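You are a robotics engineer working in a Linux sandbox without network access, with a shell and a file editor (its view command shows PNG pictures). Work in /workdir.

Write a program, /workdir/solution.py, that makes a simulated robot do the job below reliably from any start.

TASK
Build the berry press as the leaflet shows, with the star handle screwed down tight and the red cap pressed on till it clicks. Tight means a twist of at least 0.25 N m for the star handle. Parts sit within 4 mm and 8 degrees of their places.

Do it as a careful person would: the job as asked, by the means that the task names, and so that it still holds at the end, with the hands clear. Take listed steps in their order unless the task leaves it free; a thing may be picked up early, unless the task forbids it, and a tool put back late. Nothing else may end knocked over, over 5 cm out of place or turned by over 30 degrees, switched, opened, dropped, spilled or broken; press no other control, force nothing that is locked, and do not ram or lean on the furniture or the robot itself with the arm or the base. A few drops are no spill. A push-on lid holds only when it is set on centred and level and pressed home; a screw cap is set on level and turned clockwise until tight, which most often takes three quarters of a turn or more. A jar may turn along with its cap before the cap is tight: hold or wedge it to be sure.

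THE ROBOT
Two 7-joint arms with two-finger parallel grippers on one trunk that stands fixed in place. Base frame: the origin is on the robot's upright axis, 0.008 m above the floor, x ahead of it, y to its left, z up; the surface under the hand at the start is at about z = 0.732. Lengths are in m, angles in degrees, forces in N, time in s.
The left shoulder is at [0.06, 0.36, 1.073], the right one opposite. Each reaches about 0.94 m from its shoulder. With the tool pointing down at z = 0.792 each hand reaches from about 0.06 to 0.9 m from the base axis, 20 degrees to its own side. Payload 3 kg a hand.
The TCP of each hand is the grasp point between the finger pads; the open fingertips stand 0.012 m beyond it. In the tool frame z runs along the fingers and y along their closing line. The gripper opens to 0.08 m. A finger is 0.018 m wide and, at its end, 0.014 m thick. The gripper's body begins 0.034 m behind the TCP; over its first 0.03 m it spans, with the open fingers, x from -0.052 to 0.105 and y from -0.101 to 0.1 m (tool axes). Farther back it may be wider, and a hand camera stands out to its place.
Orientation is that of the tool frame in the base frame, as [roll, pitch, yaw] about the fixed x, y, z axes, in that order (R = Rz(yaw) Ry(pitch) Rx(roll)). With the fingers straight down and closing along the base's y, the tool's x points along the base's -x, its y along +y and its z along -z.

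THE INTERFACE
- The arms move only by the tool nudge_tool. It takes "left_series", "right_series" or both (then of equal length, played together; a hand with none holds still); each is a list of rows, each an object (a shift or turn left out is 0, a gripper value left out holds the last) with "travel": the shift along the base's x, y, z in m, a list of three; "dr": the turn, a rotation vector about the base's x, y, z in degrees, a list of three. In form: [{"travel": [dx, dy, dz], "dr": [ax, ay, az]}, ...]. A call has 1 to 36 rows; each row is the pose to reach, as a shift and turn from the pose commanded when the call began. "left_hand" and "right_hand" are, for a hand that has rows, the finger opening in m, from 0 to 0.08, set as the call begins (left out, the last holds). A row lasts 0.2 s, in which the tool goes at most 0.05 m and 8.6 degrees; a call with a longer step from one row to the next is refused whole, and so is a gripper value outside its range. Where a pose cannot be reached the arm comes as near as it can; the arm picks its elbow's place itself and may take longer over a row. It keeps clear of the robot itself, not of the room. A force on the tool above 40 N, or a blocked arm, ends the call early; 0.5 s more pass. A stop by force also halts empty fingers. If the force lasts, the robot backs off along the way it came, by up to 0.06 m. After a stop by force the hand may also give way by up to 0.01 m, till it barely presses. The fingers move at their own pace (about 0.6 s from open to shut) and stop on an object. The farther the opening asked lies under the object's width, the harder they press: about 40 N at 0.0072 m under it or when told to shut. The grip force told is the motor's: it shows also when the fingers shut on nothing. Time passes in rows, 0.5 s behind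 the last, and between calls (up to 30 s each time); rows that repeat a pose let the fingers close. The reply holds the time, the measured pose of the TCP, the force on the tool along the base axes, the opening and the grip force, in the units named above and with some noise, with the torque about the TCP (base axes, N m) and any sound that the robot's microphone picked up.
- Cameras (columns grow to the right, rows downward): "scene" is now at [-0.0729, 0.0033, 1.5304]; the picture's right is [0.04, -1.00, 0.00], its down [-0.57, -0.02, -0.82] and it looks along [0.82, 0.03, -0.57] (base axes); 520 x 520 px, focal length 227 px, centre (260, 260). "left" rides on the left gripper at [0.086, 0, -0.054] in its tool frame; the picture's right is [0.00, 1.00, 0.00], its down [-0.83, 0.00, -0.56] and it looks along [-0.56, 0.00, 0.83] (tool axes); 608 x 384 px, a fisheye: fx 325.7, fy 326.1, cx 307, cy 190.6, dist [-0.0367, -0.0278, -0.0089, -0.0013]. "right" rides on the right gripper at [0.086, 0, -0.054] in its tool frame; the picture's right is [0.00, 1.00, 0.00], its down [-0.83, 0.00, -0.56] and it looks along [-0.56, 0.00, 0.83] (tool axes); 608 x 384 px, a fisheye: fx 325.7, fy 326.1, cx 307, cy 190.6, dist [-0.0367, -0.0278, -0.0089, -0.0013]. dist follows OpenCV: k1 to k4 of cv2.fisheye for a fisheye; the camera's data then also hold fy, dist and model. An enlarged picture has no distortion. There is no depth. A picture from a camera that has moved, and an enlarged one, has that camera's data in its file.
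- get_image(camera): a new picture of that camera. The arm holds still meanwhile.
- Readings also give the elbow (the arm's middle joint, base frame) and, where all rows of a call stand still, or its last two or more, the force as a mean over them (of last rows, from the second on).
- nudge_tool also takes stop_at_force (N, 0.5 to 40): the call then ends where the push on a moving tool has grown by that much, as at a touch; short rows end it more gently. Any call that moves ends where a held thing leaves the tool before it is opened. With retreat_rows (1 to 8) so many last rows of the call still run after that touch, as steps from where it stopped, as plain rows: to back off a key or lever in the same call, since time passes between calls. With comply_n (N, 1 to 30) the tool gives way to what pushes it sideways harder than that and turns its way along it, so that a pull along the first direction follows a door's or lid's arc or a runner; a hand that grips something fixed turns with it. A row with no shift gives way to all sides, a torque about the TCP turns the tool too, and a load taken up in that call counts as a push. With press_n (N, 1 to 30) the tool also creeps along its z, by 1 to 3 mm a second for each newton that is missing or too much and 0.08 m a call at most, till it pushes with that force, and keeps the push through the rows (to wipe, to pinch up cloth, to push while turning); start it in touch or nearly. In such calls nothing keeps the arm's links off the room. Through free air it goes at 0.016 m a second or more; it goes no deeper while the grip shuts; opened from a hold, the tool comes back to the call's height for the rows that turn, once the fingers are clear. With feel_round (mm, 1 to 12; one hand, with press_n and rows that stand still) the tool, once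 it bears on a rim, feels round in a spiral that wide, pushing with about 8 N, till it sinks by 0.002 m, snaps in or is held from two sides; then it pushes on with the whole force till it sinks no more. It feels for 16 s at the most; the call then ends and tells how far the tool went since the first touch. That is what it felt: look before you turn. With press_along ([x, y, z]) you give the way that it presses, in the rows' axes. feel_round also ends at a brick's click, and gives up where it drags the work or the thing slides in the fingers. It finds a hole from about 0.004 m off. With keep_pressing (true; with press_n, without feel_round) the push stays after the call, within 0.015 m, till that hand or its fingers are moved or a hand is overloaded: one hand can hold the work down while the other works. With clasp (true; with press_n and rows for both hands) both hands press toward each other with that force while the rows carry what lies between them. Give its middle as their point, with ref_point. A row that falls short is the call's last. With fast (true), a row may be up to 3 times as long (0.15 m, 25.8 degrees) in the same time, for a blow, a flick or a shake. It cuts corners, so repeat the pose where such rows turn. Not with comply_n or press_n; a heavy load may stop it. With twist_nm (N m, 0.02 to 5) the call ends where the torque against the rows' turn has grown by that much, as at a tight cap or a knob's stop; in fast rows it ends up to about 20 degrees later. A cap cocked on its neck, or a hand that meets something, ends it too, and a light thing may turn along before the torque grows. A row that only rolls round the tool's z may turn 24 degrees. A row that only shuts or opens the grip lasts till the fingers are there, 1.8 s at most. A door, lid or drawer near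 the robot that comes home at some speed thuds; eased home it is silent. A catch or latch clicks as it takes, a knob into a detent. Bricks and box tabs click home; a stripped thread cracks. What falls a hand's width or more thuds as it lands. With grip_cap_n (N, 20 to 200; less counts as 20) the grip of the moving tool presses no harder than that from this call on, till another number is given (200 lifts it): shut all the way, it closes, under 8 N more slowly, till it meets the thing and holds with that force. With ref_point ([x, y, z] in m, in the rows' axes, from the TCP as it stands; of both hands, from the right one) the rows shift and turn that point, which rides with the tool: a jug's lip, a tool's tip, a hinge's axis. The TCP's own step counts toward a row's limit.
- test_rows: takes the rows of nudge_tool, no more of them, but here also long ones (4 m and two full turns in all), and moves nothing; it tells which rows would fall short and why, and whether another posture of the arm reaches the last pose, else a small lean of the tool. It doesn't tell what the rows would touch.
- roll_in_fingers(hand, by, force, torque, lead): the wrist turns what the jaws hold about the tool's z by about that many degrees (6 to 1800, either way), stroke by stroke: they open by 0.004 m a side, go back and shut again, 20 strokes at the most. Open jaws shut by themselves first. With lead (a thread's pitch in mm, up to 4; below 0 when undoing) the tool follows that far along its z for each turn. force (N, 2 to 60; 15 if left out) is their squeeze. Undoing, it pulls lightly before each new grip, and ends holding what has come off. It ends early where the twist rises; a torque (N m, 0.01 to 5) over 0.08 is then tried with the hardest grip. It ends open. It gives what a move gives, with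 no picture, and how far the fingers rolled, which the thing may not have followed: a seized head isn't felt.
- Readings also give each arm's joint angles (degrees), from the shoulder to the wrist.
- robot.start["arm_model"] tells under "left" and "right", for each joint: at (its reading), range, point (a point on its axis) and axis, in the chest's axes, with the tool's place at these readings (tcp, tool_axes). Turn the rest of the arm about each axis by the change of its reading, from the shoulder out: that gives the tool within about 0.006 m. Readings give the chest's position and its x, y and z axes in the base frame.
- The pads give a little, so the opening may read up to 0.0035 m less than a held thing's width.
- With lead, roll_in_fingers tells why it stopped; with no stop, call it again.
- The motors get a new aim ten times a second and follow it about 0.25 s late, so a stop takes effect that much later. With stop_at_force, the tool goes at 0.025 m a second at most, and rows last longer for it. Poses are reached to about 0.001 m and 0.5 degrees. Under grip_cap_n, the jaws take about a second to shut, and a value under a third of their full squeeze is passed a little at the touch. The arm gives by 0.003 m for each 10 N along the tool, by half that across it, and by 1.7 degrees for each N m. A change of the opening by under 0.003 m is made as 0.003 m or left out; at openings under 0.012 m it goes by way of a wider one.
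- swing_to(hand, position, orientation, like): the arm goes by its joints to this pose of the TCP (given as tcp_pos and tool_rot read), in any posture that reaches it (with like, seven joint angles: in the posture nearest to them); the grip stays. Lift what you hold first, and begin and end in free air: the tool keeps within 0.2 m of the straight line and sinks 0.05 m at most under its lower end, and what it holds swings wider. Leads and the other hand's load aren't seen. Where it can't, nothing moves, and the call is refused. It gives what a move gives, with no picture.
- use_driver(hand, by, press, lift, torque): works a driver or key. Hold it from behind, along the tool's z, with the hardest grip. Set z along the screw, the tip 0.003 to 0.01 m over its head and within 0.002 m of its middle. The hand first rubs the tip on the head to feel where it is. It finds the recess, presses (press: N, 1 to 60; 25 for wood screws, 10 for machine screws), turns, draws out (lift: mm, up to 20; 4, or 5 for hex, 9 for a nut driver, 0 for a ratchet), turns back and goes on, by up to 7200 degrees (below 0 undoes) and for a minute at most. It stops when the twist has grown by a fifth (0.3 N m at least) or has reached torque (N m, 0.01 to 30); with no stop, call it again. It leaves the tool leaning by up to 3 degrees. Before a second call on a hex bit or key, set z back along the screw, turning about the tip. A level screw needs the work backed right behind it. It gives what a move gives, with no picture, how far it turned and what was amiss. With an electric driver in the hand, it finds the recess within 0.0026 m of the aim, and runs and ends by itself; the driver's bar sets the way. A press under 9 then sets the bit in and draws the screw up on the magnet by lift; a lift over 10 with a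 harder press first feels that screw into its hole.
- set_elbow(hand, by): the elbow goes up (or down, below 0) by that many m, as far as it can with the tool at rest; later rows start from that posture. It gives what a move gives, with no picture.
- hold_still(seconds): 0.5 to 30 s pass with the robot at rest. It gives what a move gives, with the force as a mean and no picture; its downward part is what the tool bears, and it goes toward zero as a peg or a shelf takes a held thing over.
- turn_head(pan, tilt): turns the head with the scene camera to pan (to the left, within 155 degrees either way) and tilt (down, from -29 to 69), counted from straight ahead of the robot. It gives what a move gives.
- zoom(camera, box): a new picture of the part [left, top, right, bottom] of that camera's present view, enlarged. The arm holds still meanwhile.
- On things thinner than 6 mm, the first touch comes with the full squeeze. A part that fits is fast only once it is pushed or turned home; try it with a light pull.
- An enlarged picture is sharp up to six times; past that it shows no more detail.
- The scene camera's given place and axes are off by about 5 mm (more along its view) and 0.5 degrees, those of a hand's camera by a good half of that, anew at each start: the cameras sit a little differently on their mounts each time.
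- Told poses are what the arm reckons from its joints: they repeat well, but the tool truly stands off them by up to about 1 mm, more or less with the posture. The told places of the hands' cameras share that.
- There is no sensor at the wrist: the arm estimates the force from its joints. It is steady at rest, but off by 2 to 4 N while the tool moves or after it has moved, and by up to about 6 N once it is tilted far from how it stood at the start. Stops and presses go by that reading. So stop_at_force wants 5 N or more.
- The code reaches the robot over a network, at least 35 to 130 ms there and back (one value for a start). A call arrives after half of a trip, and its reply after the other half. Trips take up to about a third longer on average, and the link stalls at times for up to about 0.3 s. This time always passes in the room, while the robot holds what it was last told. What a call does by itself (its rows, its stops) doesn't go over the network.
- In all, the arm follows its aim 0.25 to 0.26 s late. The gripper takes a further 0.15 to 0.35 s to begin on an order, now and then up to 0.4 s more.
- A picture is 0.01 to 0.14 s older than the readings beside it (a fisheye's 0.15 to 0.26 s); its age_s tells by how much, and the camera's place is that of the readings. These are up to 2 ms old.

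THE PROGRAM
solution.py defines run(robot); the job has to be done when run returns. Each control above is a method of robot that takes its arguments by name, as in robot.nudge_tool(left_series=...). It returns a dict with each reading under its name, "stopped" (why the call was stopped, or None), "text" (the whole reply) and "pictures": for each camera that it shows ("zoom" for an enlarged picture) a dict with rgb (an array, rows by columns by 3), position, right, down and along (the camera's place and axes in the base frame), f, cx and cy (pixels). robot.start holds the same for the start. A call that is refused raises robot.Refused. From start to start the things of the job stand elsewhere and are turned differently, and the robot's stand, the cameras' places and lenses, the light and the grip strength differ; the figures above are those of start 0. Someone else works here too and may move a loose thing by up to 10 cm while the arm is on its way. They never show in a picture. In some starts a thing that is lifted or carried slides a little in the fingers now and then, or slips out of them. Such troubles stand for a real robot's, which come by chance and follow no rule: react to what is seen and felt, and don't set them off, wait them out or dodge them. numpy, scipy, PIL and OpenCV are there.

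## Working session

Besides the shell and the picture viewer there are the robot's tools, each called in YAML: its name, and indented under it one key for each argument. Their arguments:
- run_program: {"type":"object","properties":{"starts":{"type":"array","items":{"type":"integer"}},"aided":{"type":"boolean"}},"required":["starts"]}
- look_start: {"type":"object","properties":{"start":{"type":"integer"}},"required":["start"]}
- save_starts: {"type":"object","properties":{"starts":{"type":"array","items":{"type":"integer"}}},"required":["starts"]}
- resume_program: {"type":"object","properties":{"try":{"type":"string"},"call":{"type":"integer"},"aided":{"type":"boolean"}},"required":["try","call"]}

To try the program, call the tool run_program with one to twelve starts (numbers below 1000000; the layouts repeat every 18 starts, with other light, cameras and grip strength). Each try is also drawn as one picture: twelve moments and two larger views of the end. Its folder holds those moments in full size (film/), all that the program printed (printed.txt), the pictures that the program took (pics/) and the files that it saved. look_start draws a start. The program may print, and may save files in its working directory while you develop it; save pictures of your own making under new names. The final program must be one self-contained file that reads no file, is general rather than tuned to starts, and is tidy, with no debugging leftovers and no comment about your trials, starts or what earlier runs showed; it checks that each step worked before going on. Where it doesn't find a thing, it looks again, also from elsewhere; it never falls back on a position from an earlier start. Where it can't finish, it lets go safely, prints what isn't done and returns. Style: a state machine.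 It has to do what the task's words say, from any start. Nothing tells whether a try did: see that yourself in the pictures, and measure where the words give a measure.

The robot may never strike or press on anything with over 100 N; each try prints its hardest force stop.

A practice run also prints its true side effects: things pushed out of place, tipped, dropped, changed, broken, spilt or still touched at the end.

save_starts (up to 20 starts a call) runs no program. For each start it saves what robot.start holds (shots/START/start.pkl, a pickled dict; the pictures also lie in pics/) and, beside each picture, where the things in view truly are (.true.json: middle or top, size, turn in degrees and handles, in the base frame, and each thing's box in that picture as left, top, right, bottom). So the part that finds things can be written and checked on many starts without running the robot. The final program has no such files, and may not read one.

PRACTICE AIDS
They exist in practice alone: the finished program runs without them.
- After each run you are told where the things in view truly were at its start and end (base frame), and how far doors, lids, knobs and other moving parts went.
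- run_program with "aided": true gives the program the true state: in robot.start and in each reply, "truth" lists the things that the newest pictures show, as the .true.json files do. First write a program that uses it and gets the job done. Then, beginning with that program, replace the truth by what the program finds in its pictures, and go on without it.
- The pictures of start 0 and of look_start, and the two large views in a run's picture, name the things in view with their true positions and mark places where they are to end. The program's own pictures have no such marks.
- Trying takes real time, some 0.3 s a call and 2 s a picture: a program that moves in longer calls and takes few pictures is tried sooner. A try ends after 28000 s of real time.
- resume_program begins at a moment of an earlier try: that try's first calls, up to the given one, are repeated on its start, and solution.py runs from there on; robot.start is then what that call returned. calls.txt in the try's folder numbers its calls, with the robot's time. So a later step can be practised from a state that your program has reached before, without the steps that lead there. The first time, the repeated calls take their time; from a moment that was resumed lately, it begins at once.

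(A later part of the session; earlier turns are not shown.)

```bash
cd /workdir && sed -n 1130,1480p solution.py
```

```text
        """
        if kind is CAP:
            rough, spots = views, spots[np.all([view.shows_red(spots + 9 * MM * UP) for view in views], 0)]
        else:
            rough = [view.without(known) for view in views]
        poses = [*guesses, *(part.last_seen for part in self.lost(kind) if part.last_seen is not None)]
        poses += likely_poses(rough, kind.shape, lies, spots, 4 ** len(views)) if len(spots) else ()
        shares, hunches, spin = {}, {}, 3 ** len(views) if kind is HOOP else 12
        for trial in (Thing(kind.shape, pose) for pose in poses):
            shares[trial] = fit(Doubt(trial, (4, 4, 2 * len(views)), spin), views, self.things())
        for trial in sorted(shares, key=shares.get, reverse=True):
            sunk = -Thing(GROUND, self.bench.pose).gap(trial.skin).min(initial=0)
            if self.lost(kind) and sunk < 5.5 * MM and self.is_credible(kind, trial, views):
                trial.pose = nudged(trial.pose, sunk * unit(views[0].eye - trial.place))
                if shares[trial] > kind.clarity + 0.08:
                    self.lost(kind)[0].pose = trial.pose
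                elif shares[trial] > 0.85 * kind.clarity:
                    hunches[trial] = shares[trial]
        return hunches

    def search_nearby(self, kind, views, point):
        """Look round a point for parts that lie any way up, also on the rack, the pan or their seats."""
        spots = self.spots(views, 5.5 * MM)
        spots = spots[norm((spots - point)[:, :2], axis=1) < 0.2]
        on_rack = spots[self.rack.gap(spots) < 0.025] + 0.011 * UP
        on_pan = spots[norm(spots - self.pan.place, axis=1) < 0.09] + 0.027 * UP
        heights = [0] if kind is STAVE else [kind.proud, kind.drop / 2]
        seats = [raised(self.pan.pose @ seat, height) for seat, height in product(kind.seats, heights) if len(on_pan)]
        known = self.things(self.rack, self.pan)
        return self.search(kind, views, any_rests(kind), np.vstack([spots, on_rack, on_pan]), known, seats)

    def take_stock(self, view, apart=None):
        """See which loose parts are still where they were, and look for the others upright."""
        loose = [part for part in self.parts if not part.mounted and part is not apart]
        for part in loose:
            if part.pose is not None:
                trial, others = Thing(part.shape, part.pose), self.things(part)
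                if len(view.edges(trial, others)) > 40 and fit(Doubt(trial, 2, 1), [view], others) < 0.5:
                    part.lose(part.pose)
        for part in sorted(loose, key=lambda part: -part.shape.size):
            if part.pose is None and part.kind is not STAVE:
                upright = [grounded(part.shape, pose) for pose in facing(range(0, 360 // len(part.kind.turns), 20))]
                self.search(part.kind, [view], upright, self.spots([view], 4 * MM), self.things())

    def free_seats(self, part):
        """The seats for a part in which no other one was seen, those far from the rack first."""
        others = [Thing(other.shape, other.last_seen if other.pose is None else other.pose)
                  for other in self.parts if other.kind is part.kind and other is not part]
        core = 0.7 * part.shape.skin
        seats = [seat for seat in part.kind.seats
                 if all(other.gap(carry(self.pan.pose @ seat, core)).min() > 2 * MM for other in others)]
        return sorted(seats, key=lambda seat: (inv(self.rack.pose) @ self.pan.pose @ seat)[1, 3])

    def nearest_seat(self, part):
        return min(part.kind.seats, key=lambda seat: norm(carry(self.pan.pose, seat[:3, 3]) - part.place))

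    def misfit(self, part):
        """How far a part is beside and above its seat, and by how much it leans."""
        off = inv(self.pan.pose @ self.nearest_seat(part)) @ part.pose
        lean = min(angle((off @ turned)[:3, 2], UP) for turned in part.kind.turns)
        return norm(off[:2, 3]), off[2, 3], lean

    def is_on(self, part):
        """Whether a part is near enough to its seat for the work to go on."""
        limits = {HOOP: (10 * MM, 35 * MM, 20), PLATE: (3.5 * MM, 45 * MM, 7)}
        return all(np.less(self.misfit(part), limits.get(part.kind, (3.5 * MM, part.kind.proud + 3 * MM, 7))))


# ---------------------------------------------------------- the state machine

HOVER = 0.05        # how far above a grip the hand waits
MARGIN = 0.010      # how far above its guide a part waits
LET_GO = 0.007      # how much wider than a part the fingers let go of it
SQUEEZE = 0.006     # how far the hands aim into a hoop that they clasp
TIGHT = 0.42        # the twist that the handle is given, in N m


def clasping(heading, lean):
    """A half-open hand beside the hoop, with a corner of each fingertip on the middle of its wall."""
    tool = leaning(heading, lean)
    corners = carry(tool, lattice((-0.009, 0.009), [0], [FINGERTIP]))
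    wall = np.sqrt(HOOP.shape.high[0] ** 2 - (HALF_OPEN / 2) ** 2)
    return placed(tool, [wall, 0, 0] - corners[corners[:, 0].argmin()])


def squeezing(clasp, depth):
    """A clasp that aims into the hoop's wall."""
    return nudged(clasp, -depth * unit(clasp[:3, 3] * [1, 1, 0]))


def pushing(clasp):
    """A clasp moved up, so that the fingertips' slanted ends bear on the hoop's rim."""
    return nudged(clasp, HOOP.shape.high[2] * UP + 0.006 * clasp[:3, 0] * np.sign(clasp[2, 0]))


CLASPS = [clasping(0, -26), clasping(0, -38), clasping(180, 50)]


class Build:
    """Each state is a method that does one step, checks it and returns the next state."""

    TRIES = 10

    def __init__(self, robot):
        self.link = Link(robot)
        self.scene = Scene(self.link)
        self.arms = [Arm(self.link, side) for side in ("left", "right")]
        self.part = self.hold = self.grasp = None
        self.fallback, self.setbacks, self.failed_holds = self.survey, 0, []

    def run(self):
        state = self.survey
        while state:
            try:
                state = state()
            except Trouble as trouble:
                print(f"{state.__name__}: {trouble}")
                self.setbacks += 3 - self.setbacks % 3 if "passed its limit" in str(trouble) else 1
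                state = self.recover if self.setbacks < self.TRIES else self.give_up

    # Helpers

    def use(self, arm):
        for other in self.arms:
            if other is not arm:
                other.go_home(self.scene.obstacles())
        self.arm = arm or self.arm

    def look_at(self, part, like, *asides):
        top = part.place + UP * (part.skin[:, 2].max() - part.place[2] + MM)
        self.arm.go_look(top, 0.12 + part.shape.size / 2.5, like, self.scene.obstacles(), asides)
        return self.arm.view()

    def look_over(self, point):
        """Two wide views of what lies round a point, by the nearer arm; from other sides after setbacks."""
        self.use(min(self.arms, key=lambda arm: norm(point - arm.linkage.shoulder)))
        target, views = np.r_[point[:2], self.scene.bench.place[2] + 0.05], []
        for side in ((-60, 60), (-90, 10), (-10, 90))[self.setbacks // 2 % 3]:
            like = leaning(bearing(point - self.arm.linkage.shoulder) + side, 56)
            self.arm.go_look(target, 0.25, like, self.scene.obstacles())
            views.append(self.arm.view())
        return views

    def measure(self, part, views, travel, spin):
        """Fit a part to the views. If they don't show it, it counts as lost."""
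        scene, expected = self.scene, part.pose
        if part.kind is CAP:  # it looks much alike standing and lying, so every way up is tried
            part.pose, part.last_seen = None, expected
            scene.search_nearby(CAP, views[-2:], expected[:3, 3])
        share = 0 if part.pose is None else fit(Doubt(part, travel, spin), views, scene.things())
        least = 0.85 * part.kind.clarity
        if share and scene.is_on(part):  # a stave's neighbours share its edges, and the basket shades the plate
            least = {STAVE: STAVE.clarity, PLATE: PLATE.clarity / 3}.get(part.kind, least)
        if share < least:
            part.lose(expected)
            raise Trouble(f"the {part.kind.name} is not where it should be")

    def check_seat(self, part, fall=0.0):
        """Look at a part that may have fallen some way towards its seat, and tell its misfit."""
        part.pose = raised(part.pose, -0.7 * fall)
        views = [self.look_at(part, self.arm.pose, aside) for aside in (-20, 20)]
        self.scene.track_pan(views)
        self.measure(part, views, (2, 2, 2 + 0.4 * fall / MM), (5, 5, 20 if part.kind is HANDLE else 2))
        return self.scene.misfit(part)

    def pick_stance(self, arm, part, hold):
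        tools = [part.pose @ turned @ hold.tool for turned in part.kind.turns]
        return arm.stance(tools, hold.opening, self.scene.obstacles(part), MM * np.arange(4), HOVER)

    def put_stance(self, arm, part, hold, limit=np.inf):
        """The stance in which a part gets to the first free seat that its hold allows."""
        kind, obstacles = part.kind, self.scene.obstacles(part)
        for seat in self.scene.free_seats(part):
            tools = [self.scene.pan.pose @ seat @ turned @ hold.tool for turned in kind.turns]
            stance = arm.stance(tools, hold.width + LET_GO, obstacles, spaced(kind.proud + MM, kind.drop, 1.5 * MM),
                                kind.entry + MARGIN, limit)
            if stance:
                return stance
        return Stance()

    def park_stance(self, stands, arm, part, hold, limit=np.inf):
        """The stance in which a part is put down on one of some stands, to be taken anew."""
        tools = [stand @ turned @ hold.tool for stand in stands for turned in part.kind.turns]
        return arm.stance(tools, hold.width + LET_GO, self.scene.obstacles(part), MM * np.arange(1, 9), HOVER, limit)

    def distrust(self, hold):
        """How much a hold is like those that have just failed."""
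        changes = (change(hold.tool, failed.tool) for failed in self.failed_holds)
        return sum(np.exp(-norm(travel) / 0.04 - norm(spin)) for travel, spin in changes)

    def choose(self, part):
        """The arm, hold and grasp that get a part to its seat most easily, or else to a handier place."""
        grasps = cache(lambda arm, hold: self.pick_stance(arm, part, hold))
        goals = [self.put_stance, *(partial(self.park_stance, stands) for stands in self.scene.stands(part.kind))]
        easiest_first = sorted(part.kind.holds, key=lambda hold: hold.cost)
        least, choice = np.inf, None
        for (detour, goal_stance), hold in product(enumerate(goals), easiest_first):
            for arm in self.arms:
                cost = 15 * detour + hold.cost + 0.7 * (arm is not self.arm)
                if cost < least:
                    cost += self.distrust(hold) ** 3 + grasps(arm, hold).cost
                if cost < least:
                    cost += goal_stance(arm, part, hold, least - cost).cost
                if cost < least:
                    least, choice = cost, (arm, hold, grasps(arm, hold))
        return choice

    def plan(self, part):
        choice = self.choose(part)
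        if not choice:
            raise Trouble(f"there is no way to take the {part.kind.name}")
        arm, self.hold, self.grasp = choice
        self.use(arm)

    def hover_pose(self, tool):
        """Where the open fingers wait before they go down on both sides of a part."""
        return nudged(tool, HOVER * unit(UP - tool[2, 1] * tool[:3, 1]))

    def take(self, part, tool, hold):
        """Go down from the hover, and close the fingers on a part."""
        self.arm.move(nudged(tool, 0.6 * change(tool, self.hover_pose(tool))[0]), hold.opening)
        if self.arm.lower(tool) > 3 * MM:
            raise Trouble(f"the hand met something on its way to the {part.kind.name}")
        self.arm.grip(0)
        self.check_grip(part, hold.width)

    def check_grip(self, part, width):
        if not max(width - 4.5 * MM, 1.5 * MM) < self.arm.opening < width + 2.5 * MM:
            raise Trouble(f"the {part.kind.name} is not in the fingers")

    def check_load(self):
        """See how the part sits in the fingers. Gives the view and the part as it hangs there."""
        arm, things = self.arm, self.scene.things()
        self.check_grip(self.part, self.hold.width)
        view = arm.view()
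        still, slid, swung = (Thing(arm.load.shape, arm.pose @ arm.load.pose) for _ in range(3))
        shares = {still: fit(Doubt(still, (1, 0.4, 1), 0.4, arm.pose), [view], things) + 0.06,
                  slid: fit(Doubt(slid, (4, 0.4, 4), (1, 8, 1), arm.pose), [view], things),
                  swung: fit(Doubt(swung, (5, 1, 5), 14, arm.pose), [view], things) - 0.12}
        held = max(shares, key=shares.get)
        if shares[held] < 0.4:
            raise Trouble(f"the {self.part.kind.name} is not to be made out in the fingers")
        arm.load.pose = inv(arm.pose) @ held.pose
        self.hold = Hold(inv(arm.load.pose), self.hold.width, 0)
        return view, held

    def set_down(self, stance, entry):
        """Lower the part and let go of it, if it gets down to where it is guided."""
        part, arm = self.part, self.arm
        self.link.sounds.clear()
        guided = entry - stance.lift - 5 * MM
        short = arm.lower(stance.tool)
        if short > guided and part.kind is STAVE:
            arm.follow([arm.pose] * 2, press_n=8, feel_round=5, press_along=(-UP).tolist())
            short = arm.pose[2, 3] - stance.tool[2, 3]
        elif guided > short > 3 * MM:
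            short = arm.lower(stance.tool, 12)
        self.check_grip(part, self.hold.width)
        if short > max(guided, 1.5 * MM):
            arm.move(raised(arm.pose, MARGIN))
            raise Trouble(f"the {part.kind.name} caught on its way down")
        part.pose, arm.load = arm.pose @ arm.load.pose, None
        arm.grip(self.hold.width + LET_GO)
        arm.move(raised(arm.pose, HOVER), step=0.012)

    def take_stock(self):
        """Take the hands away and see with the head camera what has moved."""
        self.use(None)
        view = self.scene.overview()
        if not self.scene.track_pan([view]):
            self.scene.find_pan(view)
        missed = self.part and self.part.pose is None and self.part.last_seen is not None
        self.scene.take_stock(view, self.part if missed else None)

    def stand_over(self, tools, opening, *touched, lifts=(0,)):
        """Hover over the easiest of some poses. Gives that pose."""
        obstacles = self.scene.obstacles(*touched)
        stances = {arm: arm.stance(tools, opening, obstacles, lifts, HOVER) for arm in self.arms}
        arm = min(stances, key=lambda arm: stances[arm].cost + 0.5 * (arm is not self.arm))
        if not stances[arm]:
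            raise Trouble("neither arm gets there")
        self.use(arm)
        arm.travel(raised(stances[arm].tool, HOVER), stances[arm].joints, self.scene.obstacles(), opening)
        return stances[arm].tool

    def clasp_stances(self, pose):
        """For each arm its stance, on opposite sides of the hoop; the arm that is at the press comes first.

        The hands level the hoop best at its highest and its lowest side.
        """
        obstacles, choices = self.scene.obstacles(*self.scene.mounted()), {}
        arms = sorted(self.arms, key=lambda arm: arm is not self.arm)
        for heading in np.arange(45, 136, 15) - bearing(pose[:3, 0]):
            sides = {arm: pose @ turn("z", heading + 180 * (arm.side == "right")) for arm in arms}
            stances = {arm: arm.stance(sides[arm] @ CLASPS, HALF_OPEN, obstacles, [0], HOVER) for arm in arms}
            slopes = sides[self.arm][2, :2]
            sideways = abs(slopes[1]) / (norm(slopes) + 0.03)
            choices[sum(stance.cost for stance in stances.values()) + 2 * sideways] = stances
        if np.isinf(min(choices)):
            raise Trouble("the hands do not both get to the hoop")
        return choices[min(choices)]

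    def work_both_hands(self, hoop, start, path):
        """Clasp the hoop, which is at `start`, from two sides, and lead each hand along the path of its clasp."""
        series = {}
        for arm, stance in self.clasp_stances(start).items():
            tools = path(inv(start) @ stance.tool)
            things = self.scene.things() + [other.hand for other in self.arms if other is not arm]
            arm.travel(raised(tools[0], HOVER), stance.joints, Obstacles(self.scene.bench, things), HALF_OPEN)
            arm.move(tools[0], step=0.008)
            count = 35 // (len(tools) - 1)
            series |= arm.rows([nudged(first, *np.multiply(change(first, second), min(row / (count - 1), 1)))
                                for first, second in zip(tools, tools[1:]) for row in range(1, count + 1)])
        self.link.call("nudge_tool", **series)
        for arm in self.arms:
            arm.move(raised(arm.pose, HOVER), step=0.012)
        self.use(self.arm)

    def check_hoop(self, slack):
        """Look at the hoop, which may hang anywhere along the staves. Tells whether it is in its place."""
        hoop = self.scene.first(HOOP)
        hoop.pose = raised(self.scene.pan.pose @ hoop.seat, HOOP.drop)
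        beside, above, lean = self.check_seat(hoop, HOOP.drop)
        hoop.done = np.hypot(beside, above) < slack and lean < 4
        return hoop.done

    def hardship(self, pans):
        """For each pose of the pan, the strain of the hardest reach that building on it takes."""
        def easiest(arm, tools):
            poses = (np.array(pans)[:, None] @ tools).reshape(-1, 4, 4)
            return arm.linkage.solve(poses)[1].reshape(len(pans), -1).min(1)
        left, right = self.arms
        upright = [shift(z=0.23) @ turned @ leaning(0, 0) for turned in turns(3)]
        plate = [shift(z=0.21) @ turned @ PLATE.holds[0].tool for turned in turns(8)]
        jobs = [easiest(left, [seat @ turned @ STAVE.holds[0].tool for turned in turns(2)]) for seat in STAVE.seats]
        jobs += [easiest(right, plate), np.minimum(easiest(left, upright), easiest(right, upright))]
        return np.max(jobs, 0)

    def best_stand(self):
        """Where on the board the pan is easy to work on and clear of the next part, without moving it needlessly."""
        scene, pan = self.scene, self.scene.pan
        clutter = scene.obstacles(pan, *scene.mounted()).points[:-1]
        stands, costs = [pan.pose], [-0.8]
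        for spot in carry(scene.bench.pose, lattice(spaced(-0.08, 0.04, 0.01), spaced(-0.08, 0.06, 0.01), [0])):
            stand = placed(pan.pose, [*spot[:2], pan.place[2]])
            room = min(Thing(PAN.shape, pose).gap(clutter).min() for pose in through([pan.pose, stand], 0.02))
            if room > 6 * MM:
                stands.append(stand)
                costs.append(4 * norm(spot - pan.place) + 10 * (0.03 - room))
        if self.part:
```

```bash
cd /workdir && sed -n 1480,1790p solution.py
```

```text
        if self.part:
            costs = costs + 150 * np.maximum(0.13 - cdist(np.array(stands)[:, :3, 3], self.part.skin).min(1), 0)
        return stands[np.argmin(self.hardship(stands) + costs)]

    # States: getting ready

    def survey(self):
        if self.scene.bench.pose is not None:
            self.use(None)
        for arm in self.arms:
            arm.move(arm.home)
        view = self.scene.overview()
        self.scene.find_pan(view)
        self.scene.find_board(view)
        return self.calibrate

    def calibrate(self):
        """Look at the pan from all round, to learn its place and how the cameras sit."""
        scene, views = self.scene, []
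        for arm in self.arms:
            ahead = bearing(scene.pan.place - arm.linkage.shoulder)
            for heading, lean in (-80, 0), (-35, 72), (35, 72), (80, 0):
                arm.go_look(scene.pan.place + 0.06 * UP, 0.26, leaning(ahead + heading, lean), scene.obstacles())
                views.append(arm.view())
            arm.go_home(scene.obstacles())
        overview = scene.overview()
        if calibrate(scene.pan, [overview, *views], scene.things()) < PAN.clarity + 0.12 - 0.04 * min(self.setbacks, 3):
            raise Trouble("the views of the pan do not agree")
        scene.orient_pan(views)
        scene.find_board(overview)
        scene.find_leaflet([scene.glance(), overview])
        scene.take_stock(overview)
        self.fallback = self.arrange
        return self.arrange

    def arrange(self):
        """Slide the heavy pan by its spindle, if its slots are out of easy reach or a part lies too close to it."""
        scene, pan, (hold,) = self.scene, self.scene.pan, PAN.holds
        stand = self.best_stand()
        if stand is pan.pose:
            return self.drag if self.part else self.next_part
        tools = [pan.pose @ turned @ hold.tool for turned in PAN.turns]
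        tool = self.stand_over(tools, hold.opening, lifts=spaced(0, 0.06, 0.005))
        expected = pan.place
        if not scene.track_pan([self.arm.view()]) or norm(pan.place - expected) > 4 * MM:
            self.take_stock()
            raise Trouble("the pan is not where it was")
        self.take(pan, tool, hold)
        start = self.arm.pose
        self.arm.move(nudged(start, stand[:3, 3] - pan.place + 2 * MM * UP), step=0.003)
        scene.move_pan(nudged(pan.pose, change(start, self.arm.pose)[0] * [1, 1, 0]))
        self.arm.grip(hold.opening)
        self.arm.move(raised(self.arm.pose, pan.place[2] + 0.2 - start[2, 3]))
        if not scene.track_pan([self.look_at(pan, self.arm.pose, aside) for aside in (-15, 15)]):
            self.take_stock()
        if np.isinf(self.hardship([pan.pose])[0]):
            raise Trouble("the pan is still out of reach")
        return self.next_part

    # States: one part after the other

    def next_part(self):
        """Go on in the leaflet's order. Of the staves, take one that has fallen, or else the handiest."""
        def effort(part):
            if part.pose is None or part.kind is not STAVE:
                return np.inf
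            if not part.is_upright:
                return 0 if self.choose(part) else 100
            return min(99, *(self.pick_stance(arm, part, part.kind.holds[0]).cost for arm in self.arms))
        self.fallback = self.find
        due = [part for part in self.scene.parts if not part.done]
        if not due:
            return self.finish
        self.part = part = min((part for part in due if part.kind is due[0].kind), key=effort)
        if part.pose is None:
            return self.find
        if part.mounted:
            return {HOOP: self.settle, HANDLE: self.screw, CAP: self.press}[part.kind]
        if self.scene.is_on(part):
            return self.inspect
        if self.choose(part):
            return self.approach
        beside_pan = norm((part.place - self.scene.pan.place)[:2]) > PAN.shape.high[0]
        return self.arrange if beside_pan else self.drag

    def find(self):
        """See what has moved. Look for lost parts where they were last, then all over the table."""
        scene, kind = self.scene, self.part.kind
        self.take_stock()
        places = list(carry(scene.bench.pose, lattice((0.1, -0.16), (0.13, -0.13, 0.39, -0.39), [0])))
        for part in scene.lost(kind):
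            if part.last_seen is not None:
                last = part.last_seen[:3, 3]
                places = [last] + sorted(places, key=lambda place: norm(place - last))
        hunches = {}
        for place in places:
            if scene.lost(kind):
                hunches |= scene.search_nearby(kind, self.look_over(place), place)
        if all(part.mounted or part.pose is None for part in scene.parts if part.kind is kind) and scene.lost(kind):
            if not hunches or self.setbacks < 2:
                raise Trouble(f"the {kind.name} is not to be seen")
            scene.lost(kind)[0].pose = max(hunches, key=hunches.get).pose
        return self.next_part

    def drag(self):
        """Slide a part that no grip gets to into the open, under the shut fingertips."""
        part, start = self.part, self.part.pose
        top = shift(*part.place[:2], part.skin[:, 2].max() + FINGERTIP + 2 * MM)
        part.lose(start)
        tool = self.stand_over([top @ leaning(*angles) for angles in product(range(0, 360, 15), (0, -20, 40))], 0)
        obstacles, slides = self.scene.obstacles(), [np.zeros(3)]
        least = min(Thing(part.shape, start).gap(obstacles.points).min(), 0) - 1.5 * MM
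        for heading in range(0, 360, 10):
            for slide in spaced(np.zeros(3), polar(0.08, heading), 0.005):
                if (Thing(part.shape, nudged(start, slide)).gap(obstacles.points).min() < least
                        or obstacles.gap(Thing(hand_shape(0), nudged(tool, slide)), graze=0.01) < 1.5 * MM):
                    break
                slides.append(slide)
        ends = start[:3, 3] + slides
        room = np.minimum(cdist(ends, obstacles.points).min(1), obstacles.bench.gap(ends + 0.15 * UP, 0.15))
        slide = slides[room.argmax()]
        self.arm.lower(raised(tool, -0.015), 7)
        self.arm.move(nudged(self.arm.pose, slide), step=0.004, press_n=7, press_along=(-UP).tolist())
        part.lose(nudged(start, slide))
        raise Trouble(f"the {part.kind.name} had to be slid into the open")

    def approach(self):
        """Measure the part from two sides, the second time from right above the grip."""
        part = self.part
        large = part.kind in (STAVE, HOOP)
        self.plan(part)
        views = [self.look_at(part, self.grasp.tool, -30, 30)]
        self.measure(part, views, 4 if large else (7, 7, 4), 3 if large else 12)
        self.plan(part)
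        for _ in range(4):
            hover = self.hover_pose(self.grasp.tool)
            if len(views) > 1 and self.arm.is_at(hover, 0.012):
                return self.pick
            self.arm.travel(hover, self.grasp.joints, self.scene.obstacles(), self.hold.width + 0.028)
            views.append(self.arm.view())
            self.measure(part, views, 3, 2 if large else 6)
            self.grasp = self.pick_stance(self.arm, part, self.hold)
            if not self.grasp:
                self.failed_holds.append(self.hold)
                self.plan(part)
        raise Trouble(f"no grip on the {part.kind.name} could be settled on")

    def pick(self):
        part, arm = self.part, self.arm
        self.scene.align_rack(part)
        self.failed_holds.append(self.hold)
        self.take(part, self.grasp.tool, self.hold)
        self.failed_holds.clear()
        arm.load = Thing(part.shape, inv(arm.pose) @ raised(self.grasp.tool, -self.grasp.lift) @ inv(self.hold.tool))
        part.lose(part.pose)
        arm.move(raised(arm.pose, 0.035), step=0.006)
        return self.carry

    def carry(self):
        """Bring the part over its seat, till a picture shows the two in line."""
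        part, arm = self.part, self.arm
        self.check_load()
        for looks in range(5):
            self.grasp = self.put_stance(arm, part, self.hold)
            if not self.grasp:
                return self.park
            hover = raised(self.grasp.tool, part.kind.entry + MARGIN - self.grasp.lift)
            if looks and arm.is_at(hover, 0.004):
                arm.move(raised(hover, -MARGIN / 2))
                return self.insert
            if arm.is_at(hover, 0.03):
                arm.move(hover, step=0.01)
            else:
                arm.travel(hover, self.grasp.joints, self.scene.obstacles())
            view, held = self.check_load()
            if not self.scene.track_pan([view], [held]):
                self.take_stock()
        raise Trouble(f"the {part.kind.name} could not be lined up with its seat")

    def insert(self):
        self.set_down(self.grasp, self.part.kind.entry)
        return self.inspect

    def inspect(self):
        """See whether the part has gone down to its seat."""
        scene, part = self.scene, self.part
        beside, above, _ = self.check_seat(part, scene.misfit(part)[1] - part.kind.proud)
        if not scene.is_on(part):
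            raise Trouble(f"the {part.kind.name} is {beside / MM:.0f} mm beside and {above / MM:.0f} mm above its seat")
        part.seat = scene.nearest_seat(part)
        if part.kind is PLATE:  # leaning staves may hold it up till the spacer comes down on it
            part.pose = scene.pan.pose @ part.seat
        part.mounted, part.done, self.setbacks = True, part.kind not in (HOOP, HANDLE, CAP), 0
        return self.next_part

    def park(self):
        """Put the part down, to take it anew with a better grip."""
        part, arm = self.part, self.arm
        for stands in self.scene.stands(part.kind):
            stance = self.park_stance(stands, arm, part, self.hold)
            if stance:
                arm.travel(raised(stance.tool, 0.03), stance.joints, self.scene.obstacles())
                self.set_down(stance, STAVE.entry - 3 * MM)
                if not part.is_upright:
                    part.lose(part.pose)
                raise Trouble(f"the {part.kind.name} needs another grip")
        raise Trouble(f"there is no place to put the {part.kind.name} down")

    # States: fastening

    def settle(self):
        """Both hands push the hoop down where it clings to the staves, or lift it onto the middle of its posts."""
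        def push_down(clasp):
            poses = raised(askew, 0.012), askew, raised(seat, -5.5 * MM)
            return [pose @ pushing(clasp) for pose in poses] + [raised(seat, 0.01) @ squeezing(pushing(clasp), -LET_GO)]

        def centre(clasp):
            sunk = Thing(HOOP.shape, seat).skin[:, 2].min() - hoop.skin[:, 2].min()
            centred = raised(seat, 3 * MM + np.clip(sunk, 0, 8 * MM))
            poses = askew, placed(seat, [*hoop.place[:2], centred[2, 3]]), centred, raised(seat, -MM)
            return [askew @ squeezing(clasp, -LET_GO), *(pose @ squeezing(clasp, SQUEEZE) for pose in poses),
                    seat @ squeezing(clasp, -LET_GO)]

        hoop = self.part
        for slack in MM * np.array([2.2, 2.2, 2.3, 2.5, 2.8, 3.4]):
            seat = self.scene.pan.pose @ hoop.seat
            askew = nudged(placed(seat, hoop.place), spin=np.cross(UP, hoop.pose[:3, 2]) * np.sign(hoop.pose[2, 2]))
            self.work_both_hands(hoop, askew, push_down if self.scene.misfit(hoop)[1] > 1.8 * MM else centre)
            if self.check_hoop(slack):
                return self.next_part
        raise Trouble("the hoop does not settle on its posts")

    def screw(self):
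        part, pan, hold = self.part, self.scene.pan, HANDLE.holds[0]
        upright = shift(*pan.place[:2], part.place[2] + 5 * MM) @ turn("z", bearing(part.pose[:3, 0]))
        tool = self.stand_over([upright @ turned @ leaning(0, 0) for turned in turns(6)], hold.opening, part)
        self.take(part, tool, hold)
        for _ in range(6):
            reply = self.link.call("roll_in_fingers", hand=self.arm.side, by=720, force=30, torque=TIGHT, lead=1.25)
            if reply["stopped"]:
                break
            self.arm.move(shift(*pan.place[:2], self.arm.pose[2, 3]) @ leaning(bearing(self.arm.pose[:3, 0]), 0))
        self.arm.move(raised(self.arm.pose, HOVER), WIDE_OPEN, step=0.01)
        above = self.check_seat(part, self.scene.misfit(part)[1])[1]
        if "torque asked for" not in (reply["stopped"] or "") or above > 3.5 * MM:
            raise Trouble("the star handle is not down tight")
        part.done = True
        return self.next_part

    def press(self):
        part, pan = self.part, self.scene.pan
        top = pan.pose @ part.seat @ shift(z=CAP.shape.high[2] + CAP.proud + FINGERTIP)
        tool = self.stand_over([top @ turned @ leaning(0, 0) for turned in turns(12)], 0, part, pan)
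        self.arm.lower(raised(tool, 2 * MM))
        free = self.arm.reading("contact_force")[2]
        for _ in range(14):
            clicked = any("snap" in sound or "click" in sound for sound in self.link.sounds)
            if clicked or self.arm.reading("contact_force")[2] - free > 32:
                break
            self.arm.move(raised(self.arm.pose, -1.5 * MM))
        self.arm.move(raised(self.arm.pose, HOVER))
        if self.check_seat(part)[1] > 3 * MM or not clicked:
            raise Trouble("the red cap has not clicked home")
        part.done = True
        return self.next_part

    # States: ends and mishaps

    def finish(self):
        """See that the hoop has kept its place, and take the hands away."""
        if not self.check_hoop(MM * min(2.8 + 0.3 * self.setbacks, 3.4)):
            raise Trouble("the hoop has shifted")
        self.use(None)
        print("The press is built.")

    def recover(self):
        """Get the hand clear, and take the work up again."""
        arm = self.arm
        if arm.load and arm.opening < 1.5 * MM:
            self.part.lose(arm.pose @ arm.load.pose)
            arm.load = None
        arm.back_off()
        if arm.load:
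            return self.carry if self.setbacks % 3 else self.park
        return self.fallback

    def let_go(self):
        """Lower what the hand still holds till it touches, and open the fingers."""
        arm = self.arm
        if arm.load:
            arm.lower(raised(arm.pose, self.scene.bench.place[2] - arm.pose[2, 3]), 6)
            arm.load = None
        arm.back_off()

    def give_up(self):
        """Put down what is held, take the hands away and tell what is left."""
        steps = [self.park] * bool(self.arm.load) + [self.let_go, lambda: self.use(None)]
        for step in steps if self.scene.bench.pose is not None else ():
            try:
                step()
            except Trouble as trouble:
                print(trouble)
        print("Not done:", ", ".join(part.kind.name for part in self.scene.parts if not part.done) or "the last look")


def run(robot):
    Build(robot).run()
```

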